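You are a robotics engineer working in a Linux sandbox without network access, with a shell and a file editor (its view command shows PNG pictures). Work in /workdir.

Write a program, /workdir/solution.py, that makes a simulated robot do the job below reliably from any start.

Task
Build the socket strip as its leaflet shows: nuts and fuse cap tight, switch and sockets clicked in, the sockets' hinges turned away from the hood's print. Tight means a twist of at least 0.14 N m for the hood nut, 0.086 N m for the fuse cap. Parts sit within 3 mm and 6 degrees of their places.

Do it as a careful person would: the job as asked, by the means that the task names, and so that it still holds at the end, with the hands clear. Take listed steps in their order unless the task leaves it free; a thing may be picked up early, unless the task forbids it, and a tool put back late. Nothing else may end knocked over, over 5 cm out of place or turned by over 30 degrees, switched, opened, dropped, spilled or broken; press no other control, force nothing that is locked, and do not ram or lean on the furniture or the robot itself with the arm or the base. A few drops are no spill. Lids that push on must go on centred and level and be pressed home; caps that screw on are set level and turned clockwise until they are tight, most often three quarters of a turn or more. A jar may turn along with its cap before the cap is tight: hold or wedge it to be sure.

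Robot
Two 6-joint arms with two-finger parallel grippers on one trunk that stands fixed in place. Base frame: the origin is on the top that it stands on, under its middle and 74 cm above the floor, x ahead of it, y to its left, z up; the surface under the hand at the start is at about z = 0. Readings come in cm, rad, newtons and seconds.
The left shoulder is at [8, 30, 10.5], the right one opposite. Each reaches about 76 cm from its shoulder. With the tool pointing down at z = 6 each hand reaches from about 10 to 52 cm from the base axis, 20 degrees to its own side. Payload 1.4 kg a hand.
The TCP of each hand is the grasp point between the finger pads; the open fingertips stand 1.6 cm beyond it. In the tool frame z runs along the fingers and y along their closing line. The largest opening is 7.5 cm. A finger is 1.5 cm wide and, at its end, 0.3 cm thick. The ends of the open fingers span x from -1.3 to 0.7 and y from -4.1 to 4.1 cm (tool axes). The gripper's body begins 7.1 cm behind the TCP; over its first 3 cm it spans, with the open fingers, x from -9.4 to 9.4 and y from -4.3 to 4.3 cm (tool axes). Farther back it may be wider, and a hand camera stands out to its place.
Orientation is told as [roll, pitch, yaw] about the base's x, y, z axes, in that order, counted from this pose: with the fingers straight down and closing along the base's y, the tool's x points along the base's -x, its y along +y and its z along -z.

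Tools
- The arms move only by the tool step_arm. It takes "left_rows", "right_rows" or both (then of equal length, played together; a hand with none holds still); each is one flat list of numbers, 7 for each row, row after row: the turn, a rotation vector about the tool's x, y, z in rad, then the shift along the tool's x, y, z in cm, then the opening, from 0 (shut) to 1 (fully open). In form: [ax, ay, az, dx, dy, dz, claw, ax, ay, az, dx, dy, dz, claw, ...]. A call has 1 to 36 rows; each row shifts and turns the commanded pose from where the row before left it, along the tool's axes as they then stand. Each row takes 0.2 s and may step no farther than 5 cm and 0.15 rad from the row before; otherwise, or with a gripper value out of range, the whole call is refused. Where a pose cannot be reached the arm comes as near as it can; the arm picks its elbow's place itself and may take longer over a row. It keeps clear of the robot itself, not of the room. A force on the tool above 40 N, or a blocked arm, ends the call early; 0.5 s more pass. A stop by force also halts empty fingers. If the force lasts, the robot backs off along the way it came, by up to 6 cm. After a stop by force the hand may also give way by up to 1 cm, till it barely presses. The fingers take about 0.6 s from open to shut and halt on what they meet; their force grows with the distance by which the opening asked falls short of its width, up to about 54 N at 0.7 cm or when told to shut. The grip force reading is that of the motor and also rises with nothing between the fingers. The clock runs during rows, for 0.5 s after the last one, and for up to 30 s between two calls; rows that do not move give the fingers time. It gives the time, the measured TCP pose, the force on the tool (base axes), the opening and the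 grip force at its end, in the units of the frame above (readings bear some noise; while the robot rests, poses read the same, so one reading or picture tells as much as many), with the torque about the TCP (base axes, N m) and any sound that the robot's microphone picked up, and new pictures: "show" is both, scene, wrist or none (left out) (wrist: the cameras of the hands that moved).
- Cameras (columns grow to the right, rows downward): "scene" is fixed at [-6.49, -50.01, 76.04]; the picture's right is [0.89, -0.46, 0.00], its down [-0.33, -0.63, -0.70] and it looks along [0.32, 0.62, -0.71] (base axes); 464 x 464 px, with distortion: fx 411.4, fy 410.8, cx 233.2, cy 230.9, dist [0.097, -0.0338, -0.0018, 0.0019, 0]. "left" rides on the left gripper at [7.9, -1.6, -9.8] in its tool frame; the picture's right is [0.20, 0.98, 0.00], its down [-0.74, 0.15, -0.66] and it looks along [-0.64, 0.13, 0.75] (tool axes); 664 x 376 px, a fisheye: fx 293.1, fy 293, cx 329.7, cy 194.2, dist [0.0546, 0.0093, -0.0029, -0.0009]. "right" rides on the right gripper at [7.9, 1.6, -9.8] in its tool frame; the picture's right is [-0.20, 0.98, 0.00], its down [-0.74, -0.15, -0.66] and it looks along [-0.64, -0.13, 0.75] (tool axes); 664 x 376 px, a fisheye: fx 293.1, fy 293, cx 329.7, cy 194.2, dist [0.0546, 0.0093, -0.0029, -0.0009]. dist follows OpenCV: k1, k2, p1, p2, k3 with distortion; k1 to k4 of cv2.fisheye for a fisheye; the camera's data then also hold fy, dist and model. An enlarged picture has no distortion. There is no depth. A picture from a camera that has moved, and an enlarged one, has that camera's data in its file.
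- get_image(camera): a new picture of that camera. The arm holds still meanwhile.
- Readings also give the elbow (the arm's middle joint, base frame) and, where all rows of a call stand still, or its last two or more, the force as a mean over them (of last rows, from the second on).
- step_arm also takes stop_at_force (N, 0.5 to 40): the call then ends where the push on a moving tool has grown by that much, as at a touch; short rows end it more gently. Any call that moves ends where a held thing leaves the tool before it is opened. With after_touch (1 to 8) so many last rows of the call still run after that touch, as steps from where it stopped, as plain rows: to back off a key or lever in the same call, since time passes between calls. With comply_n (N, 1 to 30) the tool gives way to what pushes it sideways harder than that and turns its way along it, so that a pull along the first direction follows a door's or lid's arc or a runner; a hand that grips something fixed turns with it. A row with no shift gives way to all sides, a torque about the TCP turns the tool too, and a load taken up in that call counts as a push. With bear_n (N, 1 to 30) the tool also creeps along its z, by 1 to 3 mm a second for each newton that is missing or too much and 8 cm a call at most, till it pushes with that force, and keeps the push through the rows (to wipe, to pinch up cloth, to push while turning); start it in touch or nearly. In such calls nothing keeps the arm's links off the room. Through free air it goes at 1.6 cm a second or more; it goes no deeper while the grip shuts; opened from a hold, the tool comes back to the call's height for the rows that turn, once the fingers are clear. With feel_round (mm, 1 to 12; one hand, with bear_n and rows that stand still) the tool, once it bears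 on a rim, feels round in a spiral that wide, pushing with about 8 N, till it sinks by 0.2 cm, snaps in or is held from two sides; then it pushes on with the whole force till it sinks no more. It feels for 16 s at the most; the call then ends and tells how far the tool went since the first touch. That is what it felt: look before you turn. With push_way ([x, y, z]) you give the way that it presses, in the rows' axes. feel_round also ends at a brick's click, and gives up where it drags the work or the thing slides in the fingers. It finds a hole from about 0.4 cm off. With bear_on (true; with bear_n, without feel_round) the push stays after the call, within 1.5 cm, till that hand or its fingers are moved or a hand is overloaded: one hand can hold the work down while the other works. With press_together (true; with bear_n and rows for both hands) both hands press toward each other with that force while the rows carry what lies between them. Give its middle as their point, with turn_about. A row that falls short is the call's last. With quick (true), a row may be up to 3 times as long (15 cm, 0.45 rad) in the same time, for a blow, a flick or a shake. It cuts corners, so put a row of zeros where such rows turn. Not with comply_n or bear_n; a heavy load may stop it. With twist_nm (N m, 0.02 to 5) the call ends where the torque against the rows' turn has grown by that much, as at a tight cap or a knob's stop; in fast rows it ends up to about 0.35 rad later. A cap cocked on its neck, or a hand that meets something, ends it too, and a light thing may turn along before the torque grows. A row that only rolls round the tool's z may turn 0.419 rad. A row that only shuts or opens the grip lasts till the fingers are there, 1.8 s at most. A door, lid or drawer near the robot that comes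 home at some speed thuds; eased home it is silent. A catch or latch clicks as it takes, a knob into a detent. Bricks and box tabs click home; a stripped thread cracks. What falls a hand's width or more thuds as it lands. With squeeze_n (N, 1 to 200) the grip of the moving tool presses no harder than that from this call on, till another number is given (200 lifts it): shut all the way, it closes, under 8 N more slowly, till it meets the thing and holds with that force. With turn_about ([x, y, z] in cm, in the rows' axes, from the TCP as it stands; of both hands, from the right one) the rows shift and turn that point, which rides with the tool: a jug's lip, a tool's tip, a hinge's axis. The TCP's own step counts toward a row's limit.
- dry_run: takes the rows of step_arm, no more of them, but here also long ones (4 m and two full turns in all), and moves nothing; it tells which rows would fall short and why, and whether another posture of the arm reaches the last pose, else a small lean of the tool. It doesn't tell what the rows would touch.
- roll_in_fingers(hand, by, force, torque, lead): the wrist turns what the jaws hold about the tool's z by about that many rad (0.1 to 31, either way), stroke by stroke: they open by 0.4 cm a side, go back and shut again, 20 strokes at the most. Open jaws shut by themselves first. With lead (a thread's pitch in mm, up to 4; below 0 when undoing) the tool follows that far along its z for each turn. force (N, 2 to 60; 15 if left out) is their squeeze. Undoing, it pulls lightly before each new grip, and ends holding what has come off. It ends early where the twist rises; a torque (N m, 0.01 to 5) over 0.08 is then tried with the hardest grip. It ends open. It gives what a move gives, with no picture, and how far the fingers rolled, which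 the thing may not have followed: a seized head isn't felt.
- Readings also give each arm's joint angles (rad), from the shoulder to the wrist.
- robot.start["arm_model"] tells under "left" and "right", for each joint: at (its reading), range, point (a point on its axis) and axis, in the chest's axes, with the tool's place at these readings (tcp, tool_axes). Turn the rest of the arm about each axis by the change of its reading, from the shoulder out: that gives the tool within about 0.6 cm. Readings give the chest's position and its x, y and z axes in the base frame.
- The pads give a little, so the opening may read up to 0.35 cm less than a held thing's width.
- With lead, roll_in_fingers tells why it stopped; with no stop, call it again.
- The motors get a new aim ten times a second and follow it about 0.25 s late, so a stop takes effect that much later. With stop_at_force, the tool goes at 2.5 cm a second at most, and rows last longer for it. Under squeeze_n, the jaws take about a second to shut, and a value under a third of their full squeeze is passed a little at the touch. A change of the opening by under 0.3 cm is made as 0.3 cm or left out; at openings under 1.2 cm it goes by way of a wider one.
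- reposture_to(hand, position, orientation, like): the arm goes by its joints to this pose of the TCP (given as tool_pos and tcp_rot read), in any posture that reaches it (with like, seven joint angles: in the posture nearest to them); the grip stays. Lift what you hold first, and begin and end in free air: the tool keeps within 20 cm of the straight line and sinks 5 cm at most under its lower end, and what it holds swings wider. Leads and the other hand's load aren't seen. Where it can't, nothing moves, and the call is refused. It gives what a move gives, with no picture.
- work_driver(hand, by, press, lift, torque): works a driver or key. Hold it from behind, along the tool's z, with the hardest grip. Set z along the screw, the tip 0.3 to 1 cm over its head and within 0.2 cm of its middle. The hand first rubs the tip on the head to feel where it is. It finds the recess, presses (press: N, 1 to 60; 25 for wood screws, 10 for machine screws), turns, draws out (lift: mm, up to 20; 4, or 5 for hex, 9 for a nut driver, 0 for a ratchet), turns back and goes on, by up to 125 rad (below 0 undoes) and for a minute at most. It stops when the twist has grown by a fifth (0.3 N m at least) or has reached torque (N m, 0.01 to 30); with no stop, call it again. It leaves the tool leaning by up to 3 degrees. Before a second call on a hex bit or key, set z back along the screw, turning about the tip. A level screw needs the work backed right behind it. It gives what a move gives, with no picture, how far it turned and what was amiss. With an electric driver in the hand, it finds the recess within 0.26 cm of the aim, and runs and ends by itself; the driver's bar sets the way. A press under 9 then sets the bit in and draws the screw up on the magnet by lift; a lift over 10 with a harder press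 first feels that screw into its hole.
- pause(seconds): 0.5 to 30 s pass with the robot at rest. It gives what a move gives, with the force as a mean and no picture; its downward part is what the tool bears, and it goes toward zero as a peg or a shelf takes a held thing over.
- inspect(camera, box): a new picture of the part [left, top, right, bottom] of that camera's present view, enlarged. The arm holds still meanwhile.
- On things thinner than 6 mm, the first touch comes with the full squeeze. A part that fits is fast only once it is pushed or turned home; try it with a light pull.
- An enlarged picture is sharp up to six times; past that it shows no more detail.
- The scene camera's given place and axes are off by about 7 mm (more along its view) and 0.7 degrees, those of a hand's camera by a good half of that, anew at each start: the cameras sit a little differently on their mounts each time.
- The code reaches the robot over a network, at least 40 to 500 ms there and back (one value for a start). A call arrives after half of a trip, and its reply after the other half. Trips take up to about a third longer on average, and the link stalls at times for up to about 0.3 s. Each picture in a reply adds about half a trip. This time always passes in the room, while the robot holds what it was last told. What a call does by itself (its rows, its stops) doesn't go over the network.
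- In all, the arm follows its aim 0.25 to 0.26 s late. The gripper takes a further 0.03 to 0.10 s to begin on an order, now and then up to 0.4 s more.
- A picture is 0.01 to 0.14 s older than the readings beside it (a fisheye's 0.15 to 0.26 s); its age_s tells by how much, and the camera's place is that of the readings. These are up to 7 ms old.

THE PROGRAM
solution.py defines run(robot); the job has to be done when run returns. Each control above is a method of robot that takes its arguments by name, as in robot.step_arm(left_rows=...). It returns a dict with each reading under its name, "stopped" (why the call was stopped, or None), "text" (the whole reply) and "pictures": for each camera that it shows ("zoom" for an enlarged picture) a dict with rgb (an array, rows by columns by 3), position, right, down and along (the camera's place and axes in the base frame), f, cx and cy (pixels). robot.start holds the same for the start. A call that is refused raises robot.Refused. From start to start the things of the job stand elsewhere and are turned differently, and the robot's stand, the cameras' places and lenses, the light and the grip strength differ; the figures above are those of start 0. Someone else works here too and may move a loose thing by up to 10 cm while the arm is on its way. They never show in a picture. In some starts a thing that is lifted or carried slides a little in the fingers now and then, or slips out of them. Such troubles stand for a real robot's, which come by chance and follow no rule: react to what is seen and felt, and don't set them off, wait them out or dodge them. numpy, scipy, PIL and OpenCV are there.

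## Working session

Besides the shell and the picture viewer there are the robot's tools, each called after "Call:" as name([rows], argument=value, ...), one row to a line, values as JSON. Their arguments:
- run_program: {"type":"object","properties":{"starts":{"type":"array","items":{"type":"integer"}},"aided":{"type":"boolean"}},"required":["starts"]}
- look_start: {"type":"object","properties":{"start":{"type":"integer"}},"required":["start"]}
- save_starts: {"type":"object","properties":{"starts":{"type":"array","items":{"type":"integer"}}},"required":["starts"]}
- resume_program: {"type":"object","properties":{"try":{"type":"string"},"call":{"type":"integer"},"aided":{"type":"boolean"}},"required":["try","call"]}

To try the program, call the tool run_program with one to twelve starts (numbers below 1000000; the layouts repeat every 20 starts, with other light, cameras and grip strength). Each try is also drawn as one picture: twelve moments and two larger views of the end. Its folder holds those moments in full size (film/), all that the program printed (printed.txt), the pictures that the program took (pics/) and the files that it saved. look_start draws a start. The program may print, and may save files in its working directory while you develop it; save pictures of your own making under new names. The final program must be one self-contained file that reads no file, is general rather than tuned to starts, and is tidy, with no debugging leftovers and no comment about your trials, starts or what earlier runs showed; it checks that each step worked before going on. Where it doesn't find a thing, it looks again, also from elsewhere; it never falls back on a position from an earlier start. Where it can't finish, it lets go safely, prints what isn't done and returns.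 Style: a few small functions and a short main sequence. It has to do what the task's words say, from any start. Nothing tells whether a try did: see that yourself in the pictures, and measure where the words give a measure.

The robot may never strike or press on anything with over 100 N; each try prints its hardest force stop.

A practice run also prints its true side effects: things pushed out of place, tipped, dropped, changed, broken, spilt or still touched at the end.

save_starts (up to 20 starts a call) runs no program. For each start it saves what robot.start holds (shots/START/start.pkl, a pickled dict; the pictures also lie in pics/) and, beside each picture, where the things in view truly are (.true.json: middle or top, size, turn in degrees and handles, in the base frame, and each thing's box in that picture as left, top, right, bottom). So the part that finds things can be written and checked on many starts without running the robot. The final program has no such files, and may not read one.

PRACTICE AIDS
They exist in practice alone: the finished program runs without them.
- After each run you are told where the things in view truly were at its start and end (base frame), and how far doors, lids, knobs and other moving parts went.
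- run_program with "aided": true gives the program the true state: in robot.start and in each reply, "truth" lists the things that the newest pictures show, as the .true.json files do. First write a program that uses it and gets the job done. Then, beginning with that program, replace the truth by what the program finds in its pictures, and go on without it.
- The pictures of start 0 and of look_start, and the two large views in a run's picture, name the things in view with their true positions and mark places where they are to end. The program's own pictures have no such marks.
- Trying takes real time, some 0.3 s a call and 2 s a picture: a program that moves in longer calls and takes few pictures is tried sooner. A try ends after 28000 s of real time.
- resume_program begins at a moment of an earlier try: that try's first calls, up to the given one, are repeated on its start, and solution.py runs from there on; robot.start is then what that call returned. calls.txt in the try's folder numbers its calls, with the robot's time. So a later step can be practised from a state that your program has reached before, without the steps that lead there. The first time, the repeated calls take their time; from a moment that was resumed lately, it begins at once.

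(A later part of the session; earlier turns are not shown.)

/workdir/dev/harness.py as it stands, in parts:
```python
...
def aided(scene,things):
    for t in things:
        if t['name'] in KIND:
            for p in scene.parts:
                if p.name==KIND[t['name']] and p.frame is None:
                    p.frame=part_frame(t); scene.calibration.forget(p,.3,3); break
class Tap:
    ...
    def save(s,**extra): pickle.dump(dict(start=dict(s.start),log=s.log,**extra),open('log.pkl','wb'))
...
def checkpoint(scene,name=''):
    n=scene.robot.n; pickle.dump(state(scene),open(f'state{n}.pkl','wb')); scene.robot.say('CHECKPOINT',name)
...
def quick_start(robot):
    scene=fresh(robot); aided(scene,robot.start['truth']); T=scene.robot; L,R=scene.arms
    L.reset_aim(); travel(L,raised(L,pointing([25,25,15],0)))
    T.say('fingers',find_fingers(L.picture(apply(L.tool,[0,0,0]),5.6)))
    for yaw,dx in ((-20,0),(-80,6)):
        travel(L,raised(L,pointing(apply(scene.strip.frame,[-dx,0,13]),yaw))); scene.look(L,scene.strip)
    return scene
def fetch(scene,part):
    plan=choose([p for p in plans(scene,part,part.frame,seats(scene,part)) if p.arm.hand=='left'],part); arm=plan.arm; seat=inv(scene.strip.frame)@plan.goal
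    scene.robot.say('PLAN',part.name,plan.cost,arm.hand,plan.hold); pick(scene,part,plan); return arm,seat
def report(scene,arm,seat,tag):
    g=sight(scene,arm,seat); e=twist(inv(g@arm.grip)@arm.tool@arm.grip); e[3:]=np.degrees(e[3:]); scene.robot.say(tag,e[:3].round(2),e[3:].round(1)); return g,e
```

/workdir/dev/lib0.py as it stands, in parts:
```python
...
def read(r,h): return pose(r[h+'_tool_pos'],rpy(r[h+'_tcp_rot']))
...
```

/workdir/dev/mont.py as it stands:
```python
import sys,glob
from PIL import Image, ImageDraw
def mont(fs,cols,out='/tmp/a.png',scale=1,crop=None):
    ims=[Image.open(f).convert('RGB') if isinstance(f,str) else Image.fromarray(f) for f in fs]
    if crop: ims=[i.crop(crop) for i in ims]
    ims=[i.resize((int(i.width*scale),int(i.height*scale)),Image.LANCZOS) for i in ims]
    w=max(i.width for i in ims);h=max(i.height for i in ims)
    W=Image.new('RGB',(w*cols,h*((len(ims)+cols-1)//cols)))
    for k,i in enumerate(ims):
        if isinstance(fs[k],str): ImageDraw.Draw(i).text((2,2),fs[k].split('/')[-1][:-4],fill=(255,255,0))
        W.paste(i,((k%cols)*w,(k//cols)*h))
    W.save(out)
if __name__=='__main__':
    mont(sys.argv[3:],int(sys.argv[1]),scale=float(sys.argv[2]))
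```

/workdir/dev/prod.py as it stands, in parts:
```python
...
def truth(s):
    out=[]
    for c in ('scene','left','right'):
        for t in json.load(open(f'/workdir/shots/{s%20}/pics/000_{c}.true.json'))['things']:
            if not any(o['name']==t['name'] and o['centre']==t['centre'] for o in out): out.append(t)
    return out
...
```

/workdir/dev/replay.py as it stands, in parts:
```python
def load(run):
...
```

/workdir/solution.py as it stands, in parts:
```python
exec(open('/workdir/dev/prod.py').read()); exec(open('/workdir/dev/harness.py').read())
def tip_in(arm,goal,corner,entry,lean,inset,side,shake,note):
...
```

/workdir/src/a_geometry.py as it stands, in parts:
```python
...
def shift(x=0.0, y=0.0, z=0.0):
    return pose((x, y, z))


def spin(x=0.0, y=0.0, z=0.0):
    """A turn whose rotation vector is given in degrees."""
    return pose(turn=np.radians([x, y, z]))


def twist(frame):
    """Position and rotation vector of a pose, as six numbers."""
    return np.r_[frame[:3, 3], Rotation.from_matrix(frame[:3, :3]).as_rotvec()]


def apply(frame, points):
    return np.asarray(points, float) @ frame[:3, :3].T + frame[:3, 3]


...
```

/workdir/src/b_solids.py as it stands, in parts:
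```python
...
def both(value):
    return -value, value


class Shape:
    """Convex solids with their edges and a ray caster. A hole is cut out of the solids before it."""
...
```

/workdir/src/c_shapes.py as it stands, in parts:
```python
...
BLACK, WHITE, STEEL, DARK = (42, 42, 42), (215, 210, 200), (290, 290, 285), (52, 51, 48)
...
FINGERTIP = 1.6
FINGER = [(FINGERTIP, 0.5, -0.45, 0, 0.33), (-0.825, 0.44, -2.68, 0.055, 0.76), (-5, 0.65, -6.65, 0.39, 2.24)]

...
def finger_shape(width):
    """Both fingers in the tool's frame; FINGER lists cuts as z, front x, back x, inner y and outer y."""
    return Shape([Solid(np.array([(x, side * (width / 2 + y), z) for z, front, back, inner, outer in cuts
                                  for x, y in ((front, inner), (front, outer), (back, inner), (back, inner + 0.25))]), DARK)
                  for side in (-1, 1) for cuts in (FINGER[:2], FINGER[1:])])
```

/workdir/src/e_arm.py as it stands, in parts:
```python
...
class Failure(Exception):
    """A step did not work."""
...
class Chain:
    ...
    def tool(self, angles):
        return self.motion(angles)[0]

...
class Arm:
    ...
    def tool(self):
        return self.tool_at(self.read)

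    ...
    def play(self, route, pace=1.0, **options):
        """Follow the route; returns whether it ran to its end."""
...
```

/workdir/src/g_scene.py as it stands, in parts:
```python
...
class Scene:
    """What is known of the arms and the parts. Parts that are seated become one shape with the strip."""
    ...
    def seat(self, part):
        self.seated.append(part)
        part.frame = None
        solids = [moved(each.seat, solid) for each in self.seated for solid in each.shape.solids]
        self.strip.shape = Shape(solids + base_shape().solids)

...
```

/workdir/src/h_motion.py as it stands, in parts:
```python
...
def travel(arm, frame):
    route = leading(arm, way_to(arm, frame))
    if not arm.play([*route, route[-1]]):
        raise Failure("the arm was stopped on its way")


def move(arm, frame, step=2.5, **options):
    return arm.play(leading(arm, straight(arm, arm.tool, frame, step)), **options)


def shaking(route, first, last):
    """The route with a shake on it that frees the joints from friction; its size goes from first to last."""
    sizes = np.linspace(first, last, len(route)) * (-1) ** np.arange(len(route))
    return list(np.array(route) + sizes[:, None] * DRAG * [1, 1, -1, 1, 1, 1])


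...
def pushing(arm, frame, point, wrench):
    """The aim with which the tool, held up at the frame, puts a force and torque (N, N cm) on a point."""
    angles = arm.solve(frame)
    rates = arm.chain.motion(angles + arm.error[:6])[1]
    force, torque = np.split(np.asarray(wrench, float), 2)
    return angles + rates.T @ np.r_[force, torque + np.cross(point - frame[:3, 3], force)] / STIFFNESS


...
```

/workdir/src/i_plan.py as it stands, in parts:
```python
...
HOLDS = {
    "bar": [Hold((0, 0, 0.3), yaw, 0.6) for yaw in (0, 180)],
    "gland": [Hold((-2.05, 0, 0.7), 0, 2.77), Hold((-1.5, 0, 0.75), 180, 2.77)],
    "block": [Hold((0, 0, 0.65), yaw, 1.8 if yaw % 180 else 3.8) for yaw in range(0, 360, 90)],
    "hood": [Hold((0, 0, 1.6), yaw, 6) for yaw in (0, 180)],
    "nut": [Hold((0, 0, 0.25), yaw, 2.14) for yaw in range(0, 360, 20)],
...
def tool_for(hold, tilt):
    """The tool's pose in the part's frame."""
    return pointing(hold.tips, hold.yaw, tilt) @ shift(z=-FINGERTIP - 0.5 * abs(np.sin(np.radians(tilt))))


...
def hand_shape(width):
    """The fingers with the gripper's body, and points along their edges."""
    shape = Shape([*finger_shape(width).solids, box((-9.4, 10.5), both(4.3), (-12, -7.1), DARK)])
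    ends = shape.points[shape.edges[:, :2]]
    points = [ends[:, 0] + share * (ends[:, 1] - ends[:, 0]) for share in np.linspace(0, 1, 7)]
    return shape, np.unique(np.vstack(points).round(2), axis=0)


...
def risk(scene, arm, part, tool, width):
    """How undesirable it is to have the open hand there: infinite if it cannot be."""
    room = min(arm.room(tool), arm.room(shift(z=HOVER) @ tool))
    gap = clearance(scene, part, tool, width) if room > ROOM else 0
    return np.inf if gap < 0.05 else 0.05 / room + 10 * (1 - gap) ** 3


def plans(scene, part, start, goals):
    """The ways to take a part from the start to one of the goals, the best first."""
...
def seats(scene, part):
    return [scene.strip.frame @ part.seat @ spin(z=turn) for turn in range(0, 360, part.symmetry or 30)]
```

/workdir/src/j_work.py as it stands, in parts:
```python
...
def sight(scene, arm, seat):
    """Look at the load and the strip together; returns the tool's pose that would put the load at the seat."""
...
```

```bash
cd /workdir; for s in 6 8 1; do echo == $s; cut -c1-230 runs/019_start$s/res.txt; done
```

```text
== 6
0 0.7 15 [ 0.    0.09 -0.36] A-0.34+0.21+1.31/+15+1.6 B-0.34+0.12+0.49/+14+1.7 C-0.24-0.03+0.49/+14+1.7 D-0.28-0.14+0.29/+1+1.0 E-0.27-0.14+0.22/+1+1.0 [-0.26  0.01  0.31] [ 0.6 -0.3 -0.4] base [-0.1 -0. ]
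0.8 0.7 15 [ 0.09 -0.04 -0.08] A-0.20+0.13+1.24/+15+1.6 B-0.13+0.09+0.89/+15+1.3 C+0.21-0.24+0.50/+14+1.0 D+0.18-0.29+0.36/-0-0.2 E+0.16-0.23+0.32/-0-0.0 [ 0.13 -0.08  0.19] [-0.2  0.8  0.7] base [-0.1 -0. ]
0 1.5 15 [ 0.07 -0.02  0.05] A-0.26+0.14+1.35/+15+1.6 B-0.18+0.08+0.73/+15+1.4 C+0.23-0.48+0.41/+14+0.8 D+0.28-0.59+0.22/-0-0.3 E+0.23-0.52+0.17/-0-0.2 [ 0.12 -0.14  0.25] [-0.3  0.2  1.2] base [-0.2 -0.1]
0.8 1.5 15 [-0.09  0.05  0.04] A-0.33+0.22+1.25/+15+1.4 B-0.25+0.23+0.86/+15+1.2 C+0.27-0.27+0.60/+14+0.1 D+0.30-0.40+0.29/+0-0.6 E+0.25-0.30+0.26/-0-0.6 [ 0.18 -0.07  0.24] [ 0.1 -0.4  0.7] base [-0.1 -0.1]
0 1.5 8 [-0.03  0.06 -0.2 ] A-0.37+0.25+1.22/+8+1.6 B-0.25+0.28+0.81/+8+1.3 C+0.36-0.14+0.64/+7+0.2 D+0.33-0.13+0.54/+1-0.5 E+0.30-0.09+0.50/+0-0.6 [0.14 0.04 0.53] [ 0.2 -2.1  0.6] base [-0.1 -0.1]
0.8 1.5 8 [-0.01 -0.07 -0.1 ] A-0.26+0.14+1.20/+8+1.4 B-0.26+0.08+0.87/+8+1.2 C+0.36-0.36+0.50/+7+0.3 D+0.24-0.39+0.30/+0-0.5 E+0.22-0.35+0.28/+0-0.3 [ 0.13 -0.09  0.26] [0.1 0.1 0.7] base [-0.2 -0.1]
0 0.7 15 [-0.06 -0.05  0.25] A-0.37+0.04+1.35/+15+1.6 B-0.26+0.09+0.83/+15+1.1 C+0.09-0.27+0.61/+14+0.6 D+0.03-0.34+0.30/+0+0.1 E+0.01-0.32+0.27/+0+0.1 [-0.   -0.14  0.26] [0.  0.3 1.1] base [-0.1 -0. ]
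0.8 0.7 15 [-0.04 -0.    0.48] A-0.27+0.15+1.32/+15+1.7 B-0.26+0.08+0.92/+15+1.4 C+0.09-0.21+0.65/+14+0.7 D+0.05-0.30+0.27/+0+0.2 E+0.04-0.27+0.25/+0+0.1 [ 0.04 -0.13  0.27] [ 0.2 -0.2  1. ] base [-0.1 -0. ]
0 1.5 15 [0.09 0.04 0.04] A-0.25+0.17+1.30/+15+1.6 B-0.12+0.20+0.85/+15+1.1 C+0.30-0.20+0.63/+14+0.4 D+0.37-0.20+0.58/+1-0.6 E+0.34-0.16+0.54/+1-0.5 [ 0.1  -0.01  0.55] [ 0.1 -1.3  0.9] base [-0.1 -0.2]
0.8 1.5 15 [-0.04 -0.07  0.47] A-0.30+0.11+1.28/+15+1.6 B-0.19-0.03+0.82/+15+1.3 C+0.33-0.35+0.48/+14+0.4 D+0.23-0.50+0.30/+0-0.7 E+0.25-0.44+0.27/-0-0.5 [ 0.14 -0.11  0.28] [ 0.5 -0.3  0.9] base [-0.2 -0.1]
0 1.5 8 [ 0.   -0.08  0.12] A-0.33+0.03+1.23/+8+1.6 B-0.24+0.03+0.72/+8+1.2 C+0.24-0.28+0.63/+8+0.5 D+0.24-0.27+0.59/+1-0.2 E+0.23-0.27+0.27/+0+0.0 [ 0.12 -0.08  0.26] [0.5 0.5 0.7] base [-0.1 -0.1]
0.8 1.5 8 [0.06 0.02 0.42] A-0.24+0.26+1.29/+8+1.7 B-0.13+0.28+0.98/+8+1.3 C+0.34-0.01+0.70/+8+0.4 D+0.29-0.18+0.29/+0-0.5 E+0.28-0.15+0.27/+0-0.1 [ 0.14 -0.03  0.28] [ 0.2 -0.1  0.2] base [-0.1 -0.1]
== 8
0 0.7 15 [ 0.    0.09 -0.36] A-0.23+0.17+1.36/+15+1.4 B-0.29-0.05+0.73/+14+1.4 C+0.13-0.32+0.54/+14+0.7 D+0.15-0.38+0.51/-0+0.1 E+0.14-0.37+0.46/-0+0.1 [ 0.21 -0.42  0.6 ] [ 0.3 -0.6 -0.4] base [0.  0.1]
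0.8 0.7 15 [ 0.09 -0.04 -0.08] A-0.18+0.09+1.44/+15+1.4 B-0.11-0.02+0.91/+15+1.3 C+0.17-0.16+0.70/+15+0.9 D+0.04-0.19+0.65/+0+0.5 E+0.05-0.16+0.62/+0+0.4 [ 0.04 -0.19  0.55] [-0.2  0.1  0.4] base [ 0. -0.]
0 1.5 15 [ 0.07 -0.02  0.05] A-0.23+0.02+1.39/+15+1.5 B-0.14-0.06+0.70/+15+1.2 C+0.24-0.31+0.60/+14+0.9 D+0.22-0.39+0.59/+0+0.3 E+0.18-0.35+0.54/-0+0.2 [ 0.23 -0.35  0.6 ] [ 0.2 -0.2 -0. ] base [0. 0.]
0.8 1.5 15 [-0.09  0.05  0.04] A-0.29+0.14+1.36/+15+1.2 B-0.23+0.06+0.76/+15+1.1 C+0.01-0.19+0.51/+14+1.1 D+0.00-0.30+0.35/+0+0.1 E-0.02-0.24+0.31/-0+0.1 [-0.07 -0.03  0.36] [-0.1  1.3  0.6] base [-0.1 -0. ]
0 1.5 8 [-0.03  0.06 -0.2 ] A-0.28+0.25+1.36/+8+1.5 B-0.17+0.12+0.80/+8+1.1 C+0.17-0.07+0.67/+7+0.7 D+0.05-0.06+0.67/+1+0.2 E+0.03-0.03+0.62/+0+0.3 [0.06 0.1  0.6 ] [-0.  -0.7  0.6] base [-0.1  0. ]
0.8 1.5 8 [-0.01 -0.07 -0.1 ] A-0.25+0.04+1.38/+8+1.5 B-0.24+0.01+0.90/+8+1.2 C+0.25-0.27+0.66/+8+0.5 D+0.14-0.30+0.63/+0-0.2 E+0.14-0.27+0.58/-0-0.0 [ 0.07 -0.22  0.61] [ 0.2 -0.7  0.1] base [-0.  -0.1]
0 0.7 15 [-0.06 -0.05  0.25] A-0.35+0.07+1.46/+15+1.6 B-0.23-0.05+0.87/+15+1.3 C+0.09-0.18+0.74/+15+0.9 D+0.00-0.23+0.68/+0+0.5 E-0.00-0.21+0.58/+0+0.3 [-0.   -0.22  0.58] [ 0.2 -0.1  0.8] base [ 0. -0.]
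0.8 0.7 15 [-0.04 -0.    0.48] A-0.31+0.11+1.42/+15+1.5 B-0.25+0.01+0.92/+14+1.2 C+0.10-0.09+0.74/+15+0.9 D-0.01-0.11+0.66/+1+0.3 E-0.00-0.09+0.64/+0+0.4 [ 0.   -0.11  0.59] [0.  0.1 0.7] base [ 0. -0.]
0 1.5 15 [0.09 0.04 0.04] A-0.07+0.20+1.37/+15+1.3 B-0.10+0.00+0.78/+14+1.4 C+0.23-0.13+0.68/+14+0.9 D+0.11-0.17+0.60/+0+0.3 E+0.12-0.12+0.55/+0+0.3 [ 0.06 -0.08  0.56] [ 0.4 -0.5  0.3] base [-0.  -0.1]
0.8 1.5 15 [-0.04 -0.07  0.47] A-0.22+0.02+1.43/+15+1.4 B-0.26-0.04+0.94/+15+1.3 C+0.22-0.30+0.64/+14+0.5 D+0.07-0.38+0.64/+0-0.0 E+0.06-0.33+0.61/-0+0.2 [ 0.07 -0.34  0.58] [-0.1 -0.1  0.7] base [0. 0.]
0 1.5 8 [ 0.   -0.08  0.12] A-0.26+0.03+1.36/+8+1.5 B-0.14-0.04+0.76/+8+1.2 C+0.27-0.26+0.62/+7+0.6 D+0.20-0.29+0.61/+1+0.1 E+0.17-0.25+0.58/+0+0.2 [ 0.23 -0.25  0.59] [ 0.2 -0.1  0.4] base [-0.  0.]
0.8 1.5 8 [0.06 0.02 0.42] A-0.09+0.20+1.32/+8+1.5 B-0.07+0.12+0.80/+8+1.2 C+0.29-0.25+0.54/+7+0.9 D+0.15-0.30+0.33/-0+0.1 E+0.16-0.19+0.29/+0-0.1 [ 0.04 -0.05  0.31] [0.1 1.8 0.8] base [-0.1 -0.1]
== 1
0 0.7 15 [ 0.    0.09 -0.36] A-0.43+0.13+1.18/+15+1.8 B+0.03+0.37+0.89/+15+0.7 C+0.49+0.04+0.43/+14-0.1 D+0.69+0.19+0.86/+2-1.3 E+0.78+0.28+0.75/+2-1.4 [ 1.34 -0.04  1.09] [ 2.3 -1.8 -0.4] base [0.1 0.3]
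0.8 0.7 15 [ 0.09 -0.04 -0.08] A-0.21+0.02+1.03/+14+1.7 B-0.09+0.01+0.85/+14+1.4 C+0.10-0.11+0.78/+15+1.1 D+0.80+0.20+1.07/+2-1.2 E+0.86+0.23+1.01/+2-1.4 [ 0.53 -0.02  1.01] [ 2.5 -1.  -0.3] base [ 0.1 -0.2]
0 1.5 15 [ 0.07 -0.02  0.05] A-0.32-0.05+1.08/+14+1.7 B-0.08+0.06+0.74/+15+1.1 C+0.23-0.22+0.65/+14+0.7 D+0.76-0.09+1.21/+1-1.1 E+0.78-0.03+1.09/+1-1.1 [ 0.88 -0.02  1.14] [ 1.5 -0.9 -0.2] base [0. 0.]
0.8 1.5 15 [-0.09  0.05  0.04] A-0.37+0.04+0.99/+14+1.7 B-0.29+0.08+0.80/+14+1.3 C+0.00-0.12+0.67/+14+0.8 D+0.53+0.06+1.13/+2-1.1 E+0.56+0.12+1.05/+2-1.3 [ 0.44 -0.02  1.04] [ 1.9 -1.  -0.2] base [ 0.1 -0.1]
0 1.5 8 [-0.03  0.06 -0.2 ] A-0.17+0.37+1.21/+8+1.2 B-0.00+0.48+1.01/+8+0.7 C+0.30+0.34+0.88/+8+0.4 D+0.43+0.36+1.12/+2-0.6 E+0.44+0.43+1.01/+2-0.9 [ 0.06 -0.02  0.99] [ 2.7 -1.  -0.3] base [ 0.3 -0.3]
0.8 1.5 8 [-0.01 -0.07 -0.1 ] A-0.09+0.15+1.30/+8+1.1 B-0.03+0.31+1.09/+8+0.8 C+0.36+0.15+0.93/+9+0.4 D+0.58+0.27+1.05/+2-1.0 E+0.64+0.34+1.02/+2-1.1 [ 0.49 -0.05  0.95] [ 0.3 -0.8 -0.4] base [ 0.3 -0.1]
0 0.7 15 [-0.06 -0.05  0.25] A-0.46-0.11+0.97/+14+1.8 B-0.32-0.06+0.64/+14+1.4 C-0.24-0.17+0.63/+14+1.3 D+0.24+0.01+1.07/+2-0.0 E+0.35+0.27+0.86/+2-0.5 [ 0.06 -0.1   0.87] [ 1.  -1.  -0.3] base [ 0.3 -0.3]
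0.8 0.7 15 [-0.04 -0.    0.48] A-0.29-0.06+0.94/+14+1.7 B-0.22-0.02+0.79/+14+1.1 C-0.07-0.08+0.75/+15+0.9 D+0.53+0.13+0.97/+2-1.0 E+0.64+0.33+0.89/+2-1.1 [ 0.69 -0.05  0.82] [ 2.9 -1.  -0.1] base [0.4 0. ]
0 1.5 15 [0.09 0.04 0.04] A-0.26+0.06+1.05/+14+1.7 B-0.04+0.15+0.71/+14+1.0 C+0.26-0.06+0.63/+14+0.6 D+0.81+0.03+1.02/+2-1.0 E+0.88+0.25+0.81/+2-1.3 [ 0.86 -0.1   0.88] [ 0.9 -1.1 -0.3] base [ 0.3 -0. ]
0.8 1.5 15 [-0.04 -0.07  0.47] A-0.40-0.08+1.03/+14+1.9 B-0.33-0.04+0.87/+14+1.4 C+0.03-0.20+0.76/+14+1.0 D+0.64+0.10+0.91/+2-1.2 E+0.74+0.19+0.83/+2-1.2 [ 0.79 -0.1   0.76] [ 1.1 -0.8 -0.2] base [0.2 0. ]
0 1.5 8 [ 0.   -0.08  0.12] A-0.26+0.04+1.10/+8+1.8 B-0.11+0.27+0.78/+8+1.2 C+0.35+0.06+0.65/+8+0.5 D+0.38+0.06+0.85/+2-0.6 E+0.42+0.16+0.77/+2-0.7 [ 0.14 -0.07  0.79] [ 2.9 -0.8 -0.1] base [ 0.2 -0.2]
0.8 1.5 8 [0.06 0.02 0.42] A-0.15+0.14+1.11/+8+1.5 B+0.03+0.24+0.94/+8+1.1 C+0.35+0.14+0.76/+8+0.6 D+0.68+0.20+0.84/+2-0.9 E+0.76+0.29+0.80/+2-1.1 [ 0.47 -0.09  0.74] [ 1.3 -0.8 -0.3] base [ 0.2 -0.2]
```

```bash
cd /workdir && grep -E "PLAN" runs/019_start*/trace.txt; grep -E "fit brown" runs/019_start1/trace.txt | head -5; python3 dev/mont.py 3 0.8 runs/019_start1/fit00{23,30}.jpg runs/019_start6/fit00{23,30}.jpg runs/019_start8/fit0023.jpg runs/019_start1/film/05*.png 2>&1 | tail -1; ls runs/019_start{1,6,8} | grep fit | tr '\n' ' '
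```

```text
runs/019_start1/trace.txt:[10] PLAN brown bar 6.477950101136633 left Hold(tips=(0, 0, 0.3), yaw=0, width=0.6)
runs/019_start6/trace.txt:[8] PLAN brown bar 5.36704529703457 left Hold(tips=(0, 0, 0.3), yaw=0, width=0.6)
runs/019_start8/trace.txt:[8] PLAN brown bar 5.343099015505055 left Hold(tips=(0, 0, 0.3), yaw=0, width=0.6)
[12]   fit brown_bar q=0.74 n=683 d=[-0.22  1.06 -0.07] [4.  0.3 0.6]
[18]   fit brown_bar q=0.54 n=541 d=[ 0.1  -0.1  -0.09] [2.2 0.4 0.3]
[20]   fit brown_bar q=0.47 n=368 d=[-0.02  0.08 -0.06] [-0.3 -0.5  1.1]
[26]   fit brown_bar q=0.62 n=563 d=[-0.   -0.14 -0.01] [ 0.1 -0.1  0.7]
[33]   fit brown_bar q=0.65 n=544 d=[0.01 0.   0.03] [0.3 0.5 0.7]
FileNotFoundError: [Errno 2] No such file or directory: 'runs/019_start1/fit0023.jpg'
fit0005.jpg fit0007.jpg fit0012.jpg fit0018.jpg fit0020.jpg fit0026.jpg fit0033.jpg fit0040.jpg fit0047.jpg fit0054.jpg fit0061.jpg fit0068.jpg fit0075.jpg fit0082.jpg fit0089.jpg fit0096.jpg fit0103.jpg fit0005.jpg fit0007.jpg fit0010.jpg fit0015.jpg fit0017.jpg fit0023.jpg fit0030.jpg fit0037.jpg fit0044.jpg fit0051.jpg fit0058.jpg fit0065.jpg fit0072.jpg fit0079.jpg fit0086.jpg fit0093.jpg fit0100.jpg fit0005.jpg fit0007.jpg fit0010.jpg fit0014.jpg fit0016.jpg fit0022.jpg fit0029.jpg fit0036.jpg fit0043.jpg fit0050.jpg fit0057.jpg fit0064.jpg fit0071.jpg fit0078.jpg fit0085.jpg fit0092.jpg fit0099.jpg 
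```

```bash
cd /workdir && python3 dev/mont.py 3 0.75 runs/019_start1/fit00{12,18,26}.jpg runs/019_start6/fit00{30,44}.jpg runs/019_start8/fit0029.jpg
```

```text
(no output)
```

View /tmp/a.png

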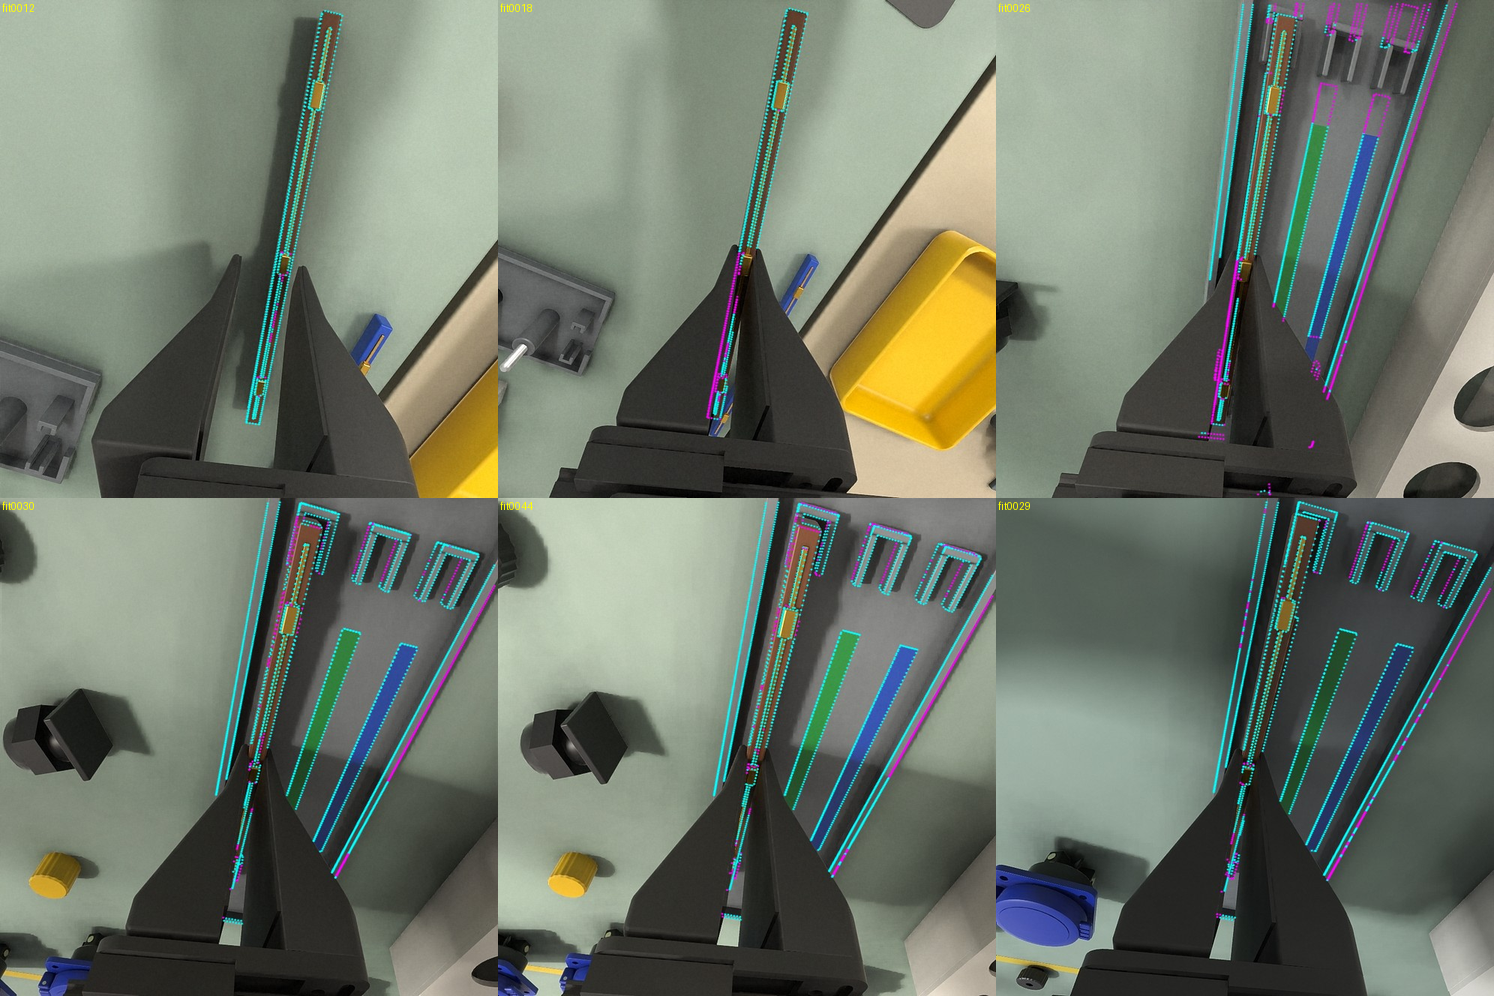

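```bash
cd /workdir && python3 - <<'E'
s=open('src/c_shapes.py').read()
s=s.replace("(-5, 0.65, -6.65, 0.39, 2.24)]","(-5, 0.65, -6.65, 0.39, 2.24)]")
open('src/c_shapes.py','w').write(s)
s=open('src/i_plan.py').read()
s=s.replace("""    shape = Shape([*finger_shape(width).solids, box((-9.4, 10.5), both(4.3), (-12, -7.1), DARK)])
""","""    fingers = finger_shape(width).solids
    root = np.vstack([solid.points[solid.points[:, 2] < -4] for solid in fingers])
    neck = Solid(np.vstack([root, box((-9.4, 1), both(4.3), [-7.1], DARK).points]), DARK)
    shape = Shape([*fingers, neck, box((-9.4, 10.5), both(4.3), (-12, -7.1), DARK)])
""")
open('src/i_plan.py','w').write(s)
s=open('dev/harness.py').read()
s=s.replace("if p.arm.hand=='left'],part)","if p.arm.hand=='left' and abs(p.tool[2,2])>.999],part)\n    if plan is None: raise Failure('no plan')\n    pass")
s=s.replace("    pass; arm=","    arm=")
open('dev/harness.py','w').write(s)
E
cat > /tmp/t.py <<'E'
exec(open('/workdir/dev/prod.py').read()); exec(open('/workdir/dev/harness.py').read())
class R: pass
for s in range(20):
    r=R(); r.start=pickle.load(open(f'shots/{s}/start.pkl','rb')); sc=Scene(r); aided(sc,truth(s)); out=''
    if sc.strip.frame is None: continue
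    for p in sc.kit:
        if p.frame is None: out+='?'; continue
        pl=[q for q in plans(sc,p,p.frame,[g@shift(z=6) for g in seats(sc,p)][:2]) if abs(q.tool[2,2])>.999] if 0 else None
        ok=[a.hand[0] for a in sc.arms if any(risk(sc,a,p,p.frame@tool_for(h,0),min(h.width+1.5,7.5))<np.inf for h in HOLDS[p.kind])]
        out+={0:'.',1:''.join(ok),2:'b'}[len(ok)]
    print(s,out)
E
python3 /tmp/t.py
```

```text
0 llbbllbblblbrr
1 lllbllbbl.brr.
2 llllll.rlrbbbr
3 llll?llblblbb.
4 llllllb.lllbbr
5 lllbllbbllrb.r
6 lllbllbblblbbr
7 llllblbblrbr.b
8 llllllblll.blb
9 lll.lllllblbbl
10 llllblrblblbrb
11 llllll.rlb.brr
12 l.llllllllbllb
13 ll.llllllllbl.
14 lbllblb.llbrrr
15 llllblbblbbbbr
16 llll.lbblrbbrr
17 llllblb?lblrb.
18 lllbllrblbbrr.
19 llb.blbblblrbr
```

```bash
cd /workdir && cat > solution.py <<'E'
exec(open('/workdir/dev/prod.py').read()); exec(open('/workdir/dev/harness.py').read())
def stages(arm,goal,corner,keys,shake,note):
    corner=np.array(corner)
    def aim(x,y,height,roll,pitch,fx,fy,down,at):
        frame=goal@shift(*(corner+[x,y]),height)@spin(roll,pitch)@shift(*-corner)
        return pushing(arm,frame@inv(arm.grip),apply(frame,[at,0,0]),[*goal[:3,:3]@[fx,fy,-down],0,0,0])
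    a=aim(*keys[0]); arm.play([a,*shaking([a]*8,1.8,.6),a]); note('A')
    for tag,k in zip('BCDEFGH',keys[1:]):
        route=np.linspace(arm.aim,aim(*k),9)[1:]
        arm.play(shaking(route,shake,shake)+[route[-1]] if shake else list(route[1::2])+[route[-1]]); note(tag)
def run(robot):
    scene=quick_start(robot); T=scene.robot; rng=np.random.default_rng(1)
    try:
        part=scene.kit[0]; arm,seat=fetch(scene,part); E=.58
        travel(arm,shift(z=1.5)@scene.strip.frame@seat@inv(arm.grip)); checkpoint(scene,'over')
        g=sight(scene,arm,seat)
        for trial in range(12):
            shake=[0,1.][trial%2]; V=trial//2%3
            goal=g@arm.grip; err=rng.uniform(-1,1,3)*[.1,.1,.4]
            sy=np.sign((goal[:2,1]@(goal[:2,3]-arm.chain.foot[:2])))
            sx=np.sign(arm.grip[0,0]); r=22*sy
            notes=[]
            def note(tag):
                e=twist(inv(goal)@arm.tool@arm.grip); notes.append(f'{tag}{e[0]*sx:+.2f}{e[1]*sy:+.2f}{e[2]:+.2f}/{np.degrees(e[4])*sx:+.1f}{np.degrees(e[5])*sx*sy:+.1f}')
            X=-.25*sx; Y=.25*sy
            if V==0: keys=[(X,Y,E+.5,r,0,0,0,0,0),(X,Y,E-.4,r,0,0,0,3,0),(0,Y,E-.4,r,0,2*sx,0,3,0),(0,0,E-.4,r,0,.5*sx,-1*sy,3,0),(0,0,E-.5,0,0,0,-.5*sy,3,0),(0,0,0,0,0,0,0,6,0)]
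            if V==1: keys=[(X,Y,E+.5,r,1.5*sx,0,0,0,0),(X,Y,E-.5,r,1.5*sx,0,0,1,0),(0,Y,E-.5,r,1.5*sx,1.5*sx,0,2,0),(0,Y,E-.4,r,-.5*sx,1*sx,0,4,0),(0,0,E-.4,r,0,.5*sx,-1*sy,3,0),(0,0,E-.5,0,0,0,-.5*sy,3,0),(0,0,0,0,0,0,0,6,0)]
            if V==2: keys=[(X,Y,E+.5,r,0,0,0,0,0),(X,Y,E-.4,r,0,0,0,3,0),(X,0,E-.4,r,0,0,-.5*sy,3,0),(0,0,E-.4,r,0,2*sx,0,3,0),(0,0,E-.5,0,0,1*sx,0,3,0),(0,0,0,0,0,0,0,6,0)]
            stages(arm,goal@shift(*err[:2])@spin(z=err[2]),(7.8*sx,-.3*sy),keys,shake,note)
            b0=scene.strip.frame
            g,e=report(scene,arm,seat,'after'); 
            print(V,shake,(err*[sx,sy,sx*sy]).round(2),*notes,(e[:3]*[sx,sy,1]).round(2),e[3:].round(1),'base',(scene.strip.frame-b0)[:2,3].round(1),file=open('res.txt','a'))
            move(arm,shift(z=1.5)@g)
    except Failure as e: print('FAIL',e)
    finally: T.save()
E
```

```text
(no output)
```

Call:
run_program(starts=[6,8,4], aided=true)

```text
start 6: the program ran to its end; ended at 237 s after 116 calls; force stops 0; side effects: st brown is still touched; st base is still touched; picture: runs/020_start6/film.png
truly, at the start (base frame, cm): strip base middle [31.9, 11.2, 2.9], turned -87.0 degrees; brown bus bar middle [28.0, 37.7, 0.7], turned -1.0 degrees; green bus bar middle [39.0, 40.6, 0.7], turned 88.0 degrees; blue bus bar middle [29.3, 32.2, 0.7], turned 14.0 degrees; terminal block middle [15.5, 35.4, 0.8], turned -38.0 degrees; strip gland middle [21.9, 5.5, 1.2], turned -63.0 degrees; strip hood middle [44.0, 9.6, 1.9], turned -87.0 degrees; cartridge fuse middle [52.5, 27.8, 2.0], turned -108.0 degrees; hood nut middle [19.7, 11.4, 0.6], turned -116.0 degrees; hood nut middle [15.7, 7.1, 0.6], turned -82.0 degrees; snap-in socket middle [23.2, -12.1, 1.8],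 turned 94.0 degrees; snap-in socket middle [14.9, -15.2, 1.8], turned 106.0 degrees; snap-in socket middle [39.4, -12.9, 1.8], turned 83.0 degrees; rocker switch middle [21.2, 24.5, 1.4], turned -131.0 degrees; fuse cap middle [21.0, -3.8, 0.8], turned 26.0 degrees; rail nut middle [40.3, -30.5, 0.9], turned -90.0 degrees
truly, at the end (base frame, cm): strip base middle [33.4, 11.6, 2.9], turned -77.0 degrees; brown bus bar middle [31.6, 6.9, 2.1], turned -79.0 degrees; green bus bar middle [39.0, 40.6, 0.7], turned 88.0 degrees; blue bus bar middle [29.3, 32.2, 0.7], turned 14.0 degrees; terminal block middle [15.5, 35.4, 0.8], turned -38.0 degrees; strip gland middle [21.9, 5.5, 1.2], turned -63.0 degrees; strip hood middle [44.0, 9.6, 1.9], turned -87.0 degrees; cartridge fuse middle [52.5, 27.8, 2.0], turned -108.0 degrees; hood nut middle [19.7, 11.4, 0.6], turned -116.0 degrees; hood nut middle [15.7, 7.1, 0.6], turned -82.0 degrees; snap-in socket middle [23.2, -12.1, 1.8], turned 94.0 degrees; snap-in socket middle [14.9, -15.2, 1.8], turned 106.0 degrees; snap-in socket middle [39.4, -12.9, 1.8], turned 83.0 degrees; rocker switch middle [21.2, 24.5, 1.4], turned -131.0 degrees; fuse cap middle [21.0, -3.8, 0.8], turned 26.0 degrees; rail nut middle [40.3, -30.5, 0.9], turned -90.0 degrees

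start 8: the program ran to its end; ended at 206 s after 117 calls; force stops 0; side effects: st brown is still touched; picture: runs/020_start8/film.png
truly, at the start (base frame, cm): strip base middle [32.8, 29.9, 2.9], turned -90.0 degrees; brown bus bar middle [31.9, 55.6, 0.7], turned 8.0 degrees; green bus bar middle [28.8, 59.5, 0.7], turned 0.0 degrees; blue bus bar middle [23.1, 50.9, 0.7], turned -5.0 degrees; terminal block middle [13.6, 41.9, 0.8], turned 116.0 degrees; strip gland middle [15.5, 26.2, 1.2], turned 17.0 degrees; strip hood middle [47.6, 30.7, 1.9], turned -90.0 degrees; cartridge fuse middle [44.1, 53.2, 2.0], turned -88.0 degrees; hood nut middle [17.5, -0.6, 0.6], turned -118.0 degrees; hood nut middle [45.6, 4.2, 0.6], turned 142.0 degrees; snap-in socket middle [12.7, 8.0, 1.8], turned -140.0 degrees; snap-in socket middle [37.7, 7.0, 1.8], turned -174.0 degrees; snap-in socket middle [21.9, 14.8, 1.8], turned 84.0 degrees; rocker switch middle [37.6, 63.5, 1.4], turned -108.0 degrees; fuse cap middle [17.7, 32.1, 0.8], turned 5.0 degrees; breaker box cover middle [45.2, -34.0, 3.8], turned -90.0 degrees
truly, at the end (base frame, cm): strip base middle [33.2, 30.2, 2.9], turned -80.0 degrees; brown bus bar middle [31.4, 25.9, 2.1], turned -84.0 degrees; green bus bar middle [28.8, 59.5, 0.7], turned 0.0 degrees; blue bus bar middle [23.1, 50.9, 0.7], turned -5.0 degrees; terminal block middle [13.6, 41.9, 0.8], turned 116.0 degrees; strip gland middle [15.5, 26.2, 1.2], turned 17.0 degrees; strip hood middle [47.6, 30.7, 1.9], turned -90.0 degrees; cartridge fuse middle [44.1, 53.2, 2.0], turned -88.0 degrees; hood nut middle [17.5, -0.6, 0.6], turned -118.0 degrees; hood nut middle [45.6, 4.2, 0.6], turned 142.0 degrees;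 snap-in socket middle [12.7, 8.0, 1.8], turned -140.0 degrees; snap-in socket middle [37.7, 7.0, 1.8], turned -174.0 degrees; snap-in socket middle [21.9, 14.8, 1.8], turned 84.0 degrees; rocker switch middle [37.6, 63.5, 1.4], turned -108.0 degrees; fuse cap middle [17.7, 32.1, 0.8], turned 5.0 degrees; breaker box cover middle [45.2, -34.0, 3.8], turned -90.0 degrees

start 4: the program ran to its end; ended at 204 s after 116 calls; force stops 0; side effects: st brown is still touched; st base is still touched; picture: runs/020_start4/film.png
truly, at the start (base frame, cm): strip base middle [31.8, 21.9, 2.9], turned -103.0 degrees; brown bus bar middle [28.2, 44.5, 0.7], turned -4.0 degrees; green bus bar middle [53.3, 39.6, 0.7], turned -93.0 degrees; blue bus bar middle [28.6, 40.4, 0.7], turned 1.0 degrees; terminal block middle [52.4, 25.7, 0.8], turned -65.0 degrees; strip gland middle [48.0, 43.9, 1.2], turned -70.0 degrees; strip hood middle [44.7, 21.4, 1.9], turned -89.0 degrees; cartridge fuse middle [41.0, 44.7, 2.0], turned -91.0 degrees; hood nut middle [19.3, -7.3, 0.6], turned -107.0 degrees; hood nut middle [49.8, 1.3, 0.6], turned 76.0 degrees; snap-in socket middle [24.6, 0.0, 1.8], turned 76.0 degrees; snap-in socket middle [15.8, 3.5, 1.8], turned 177.0 degrees; snap-in socket middle [40.1, -8.3, 1.8], turned 71.0 degrees; rocker switch middle [10.0, 43.6, 1.4], turned -172.0 degrees; fuse cap middle [53.6, 12.9, 0.8], turned -38.0 degrees; rail nut middle [40.3, -20.5, 0.9], turned -90.0 degrees
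truly, at the end (base frame, cm): strip base middle [33.2, 21.2, 3.6], turned -99.0 degrees; brown bus bar middle [30.1, 17.5, 2.2], turned -99.0 degrees; green bus bar middle [53.3, 39.6, 0.7], turned -93.0 degrees; blue bus bar middle [28.6, 40.4, 0.7], turned 1.0 degrees; terminal block middle [52.4, 25.7, 0.8], turned -65.0 degrees; strip gland middle [48.0, 43.9, 1.2], turned -70.0 degrees; strip hood middle [44.7, 21.4, 1.9], turned -89.0 degrees; cartridge fuse middle [41.0, 44.7, 2.0], turned -91.0 degrees; hood nut middle [19.3, -7.3, 0.6], turned -107.0 degrees; hood nut middle [49.8, 1.3, 0.6], turned 76.0 degrees; snap-in socket middle [24.6, 0.0, 1.8], turned 76.0 degrees; snap-in socket middle [15.8, 3.5, 1.8], turned 177.0 degrees; snap-in socket middle [40.1, -8.3, 1.8], turned 71.0 degrees; rocker switch middle [10.0, 43.6, 1.4], turned -172.0 degrees; fuse cap middle [53.6, 12.9, 0.8], turned -38.0 degrees; rail nut middle [40.3, -20.5, 0.9], turned -90.0 degrees
```

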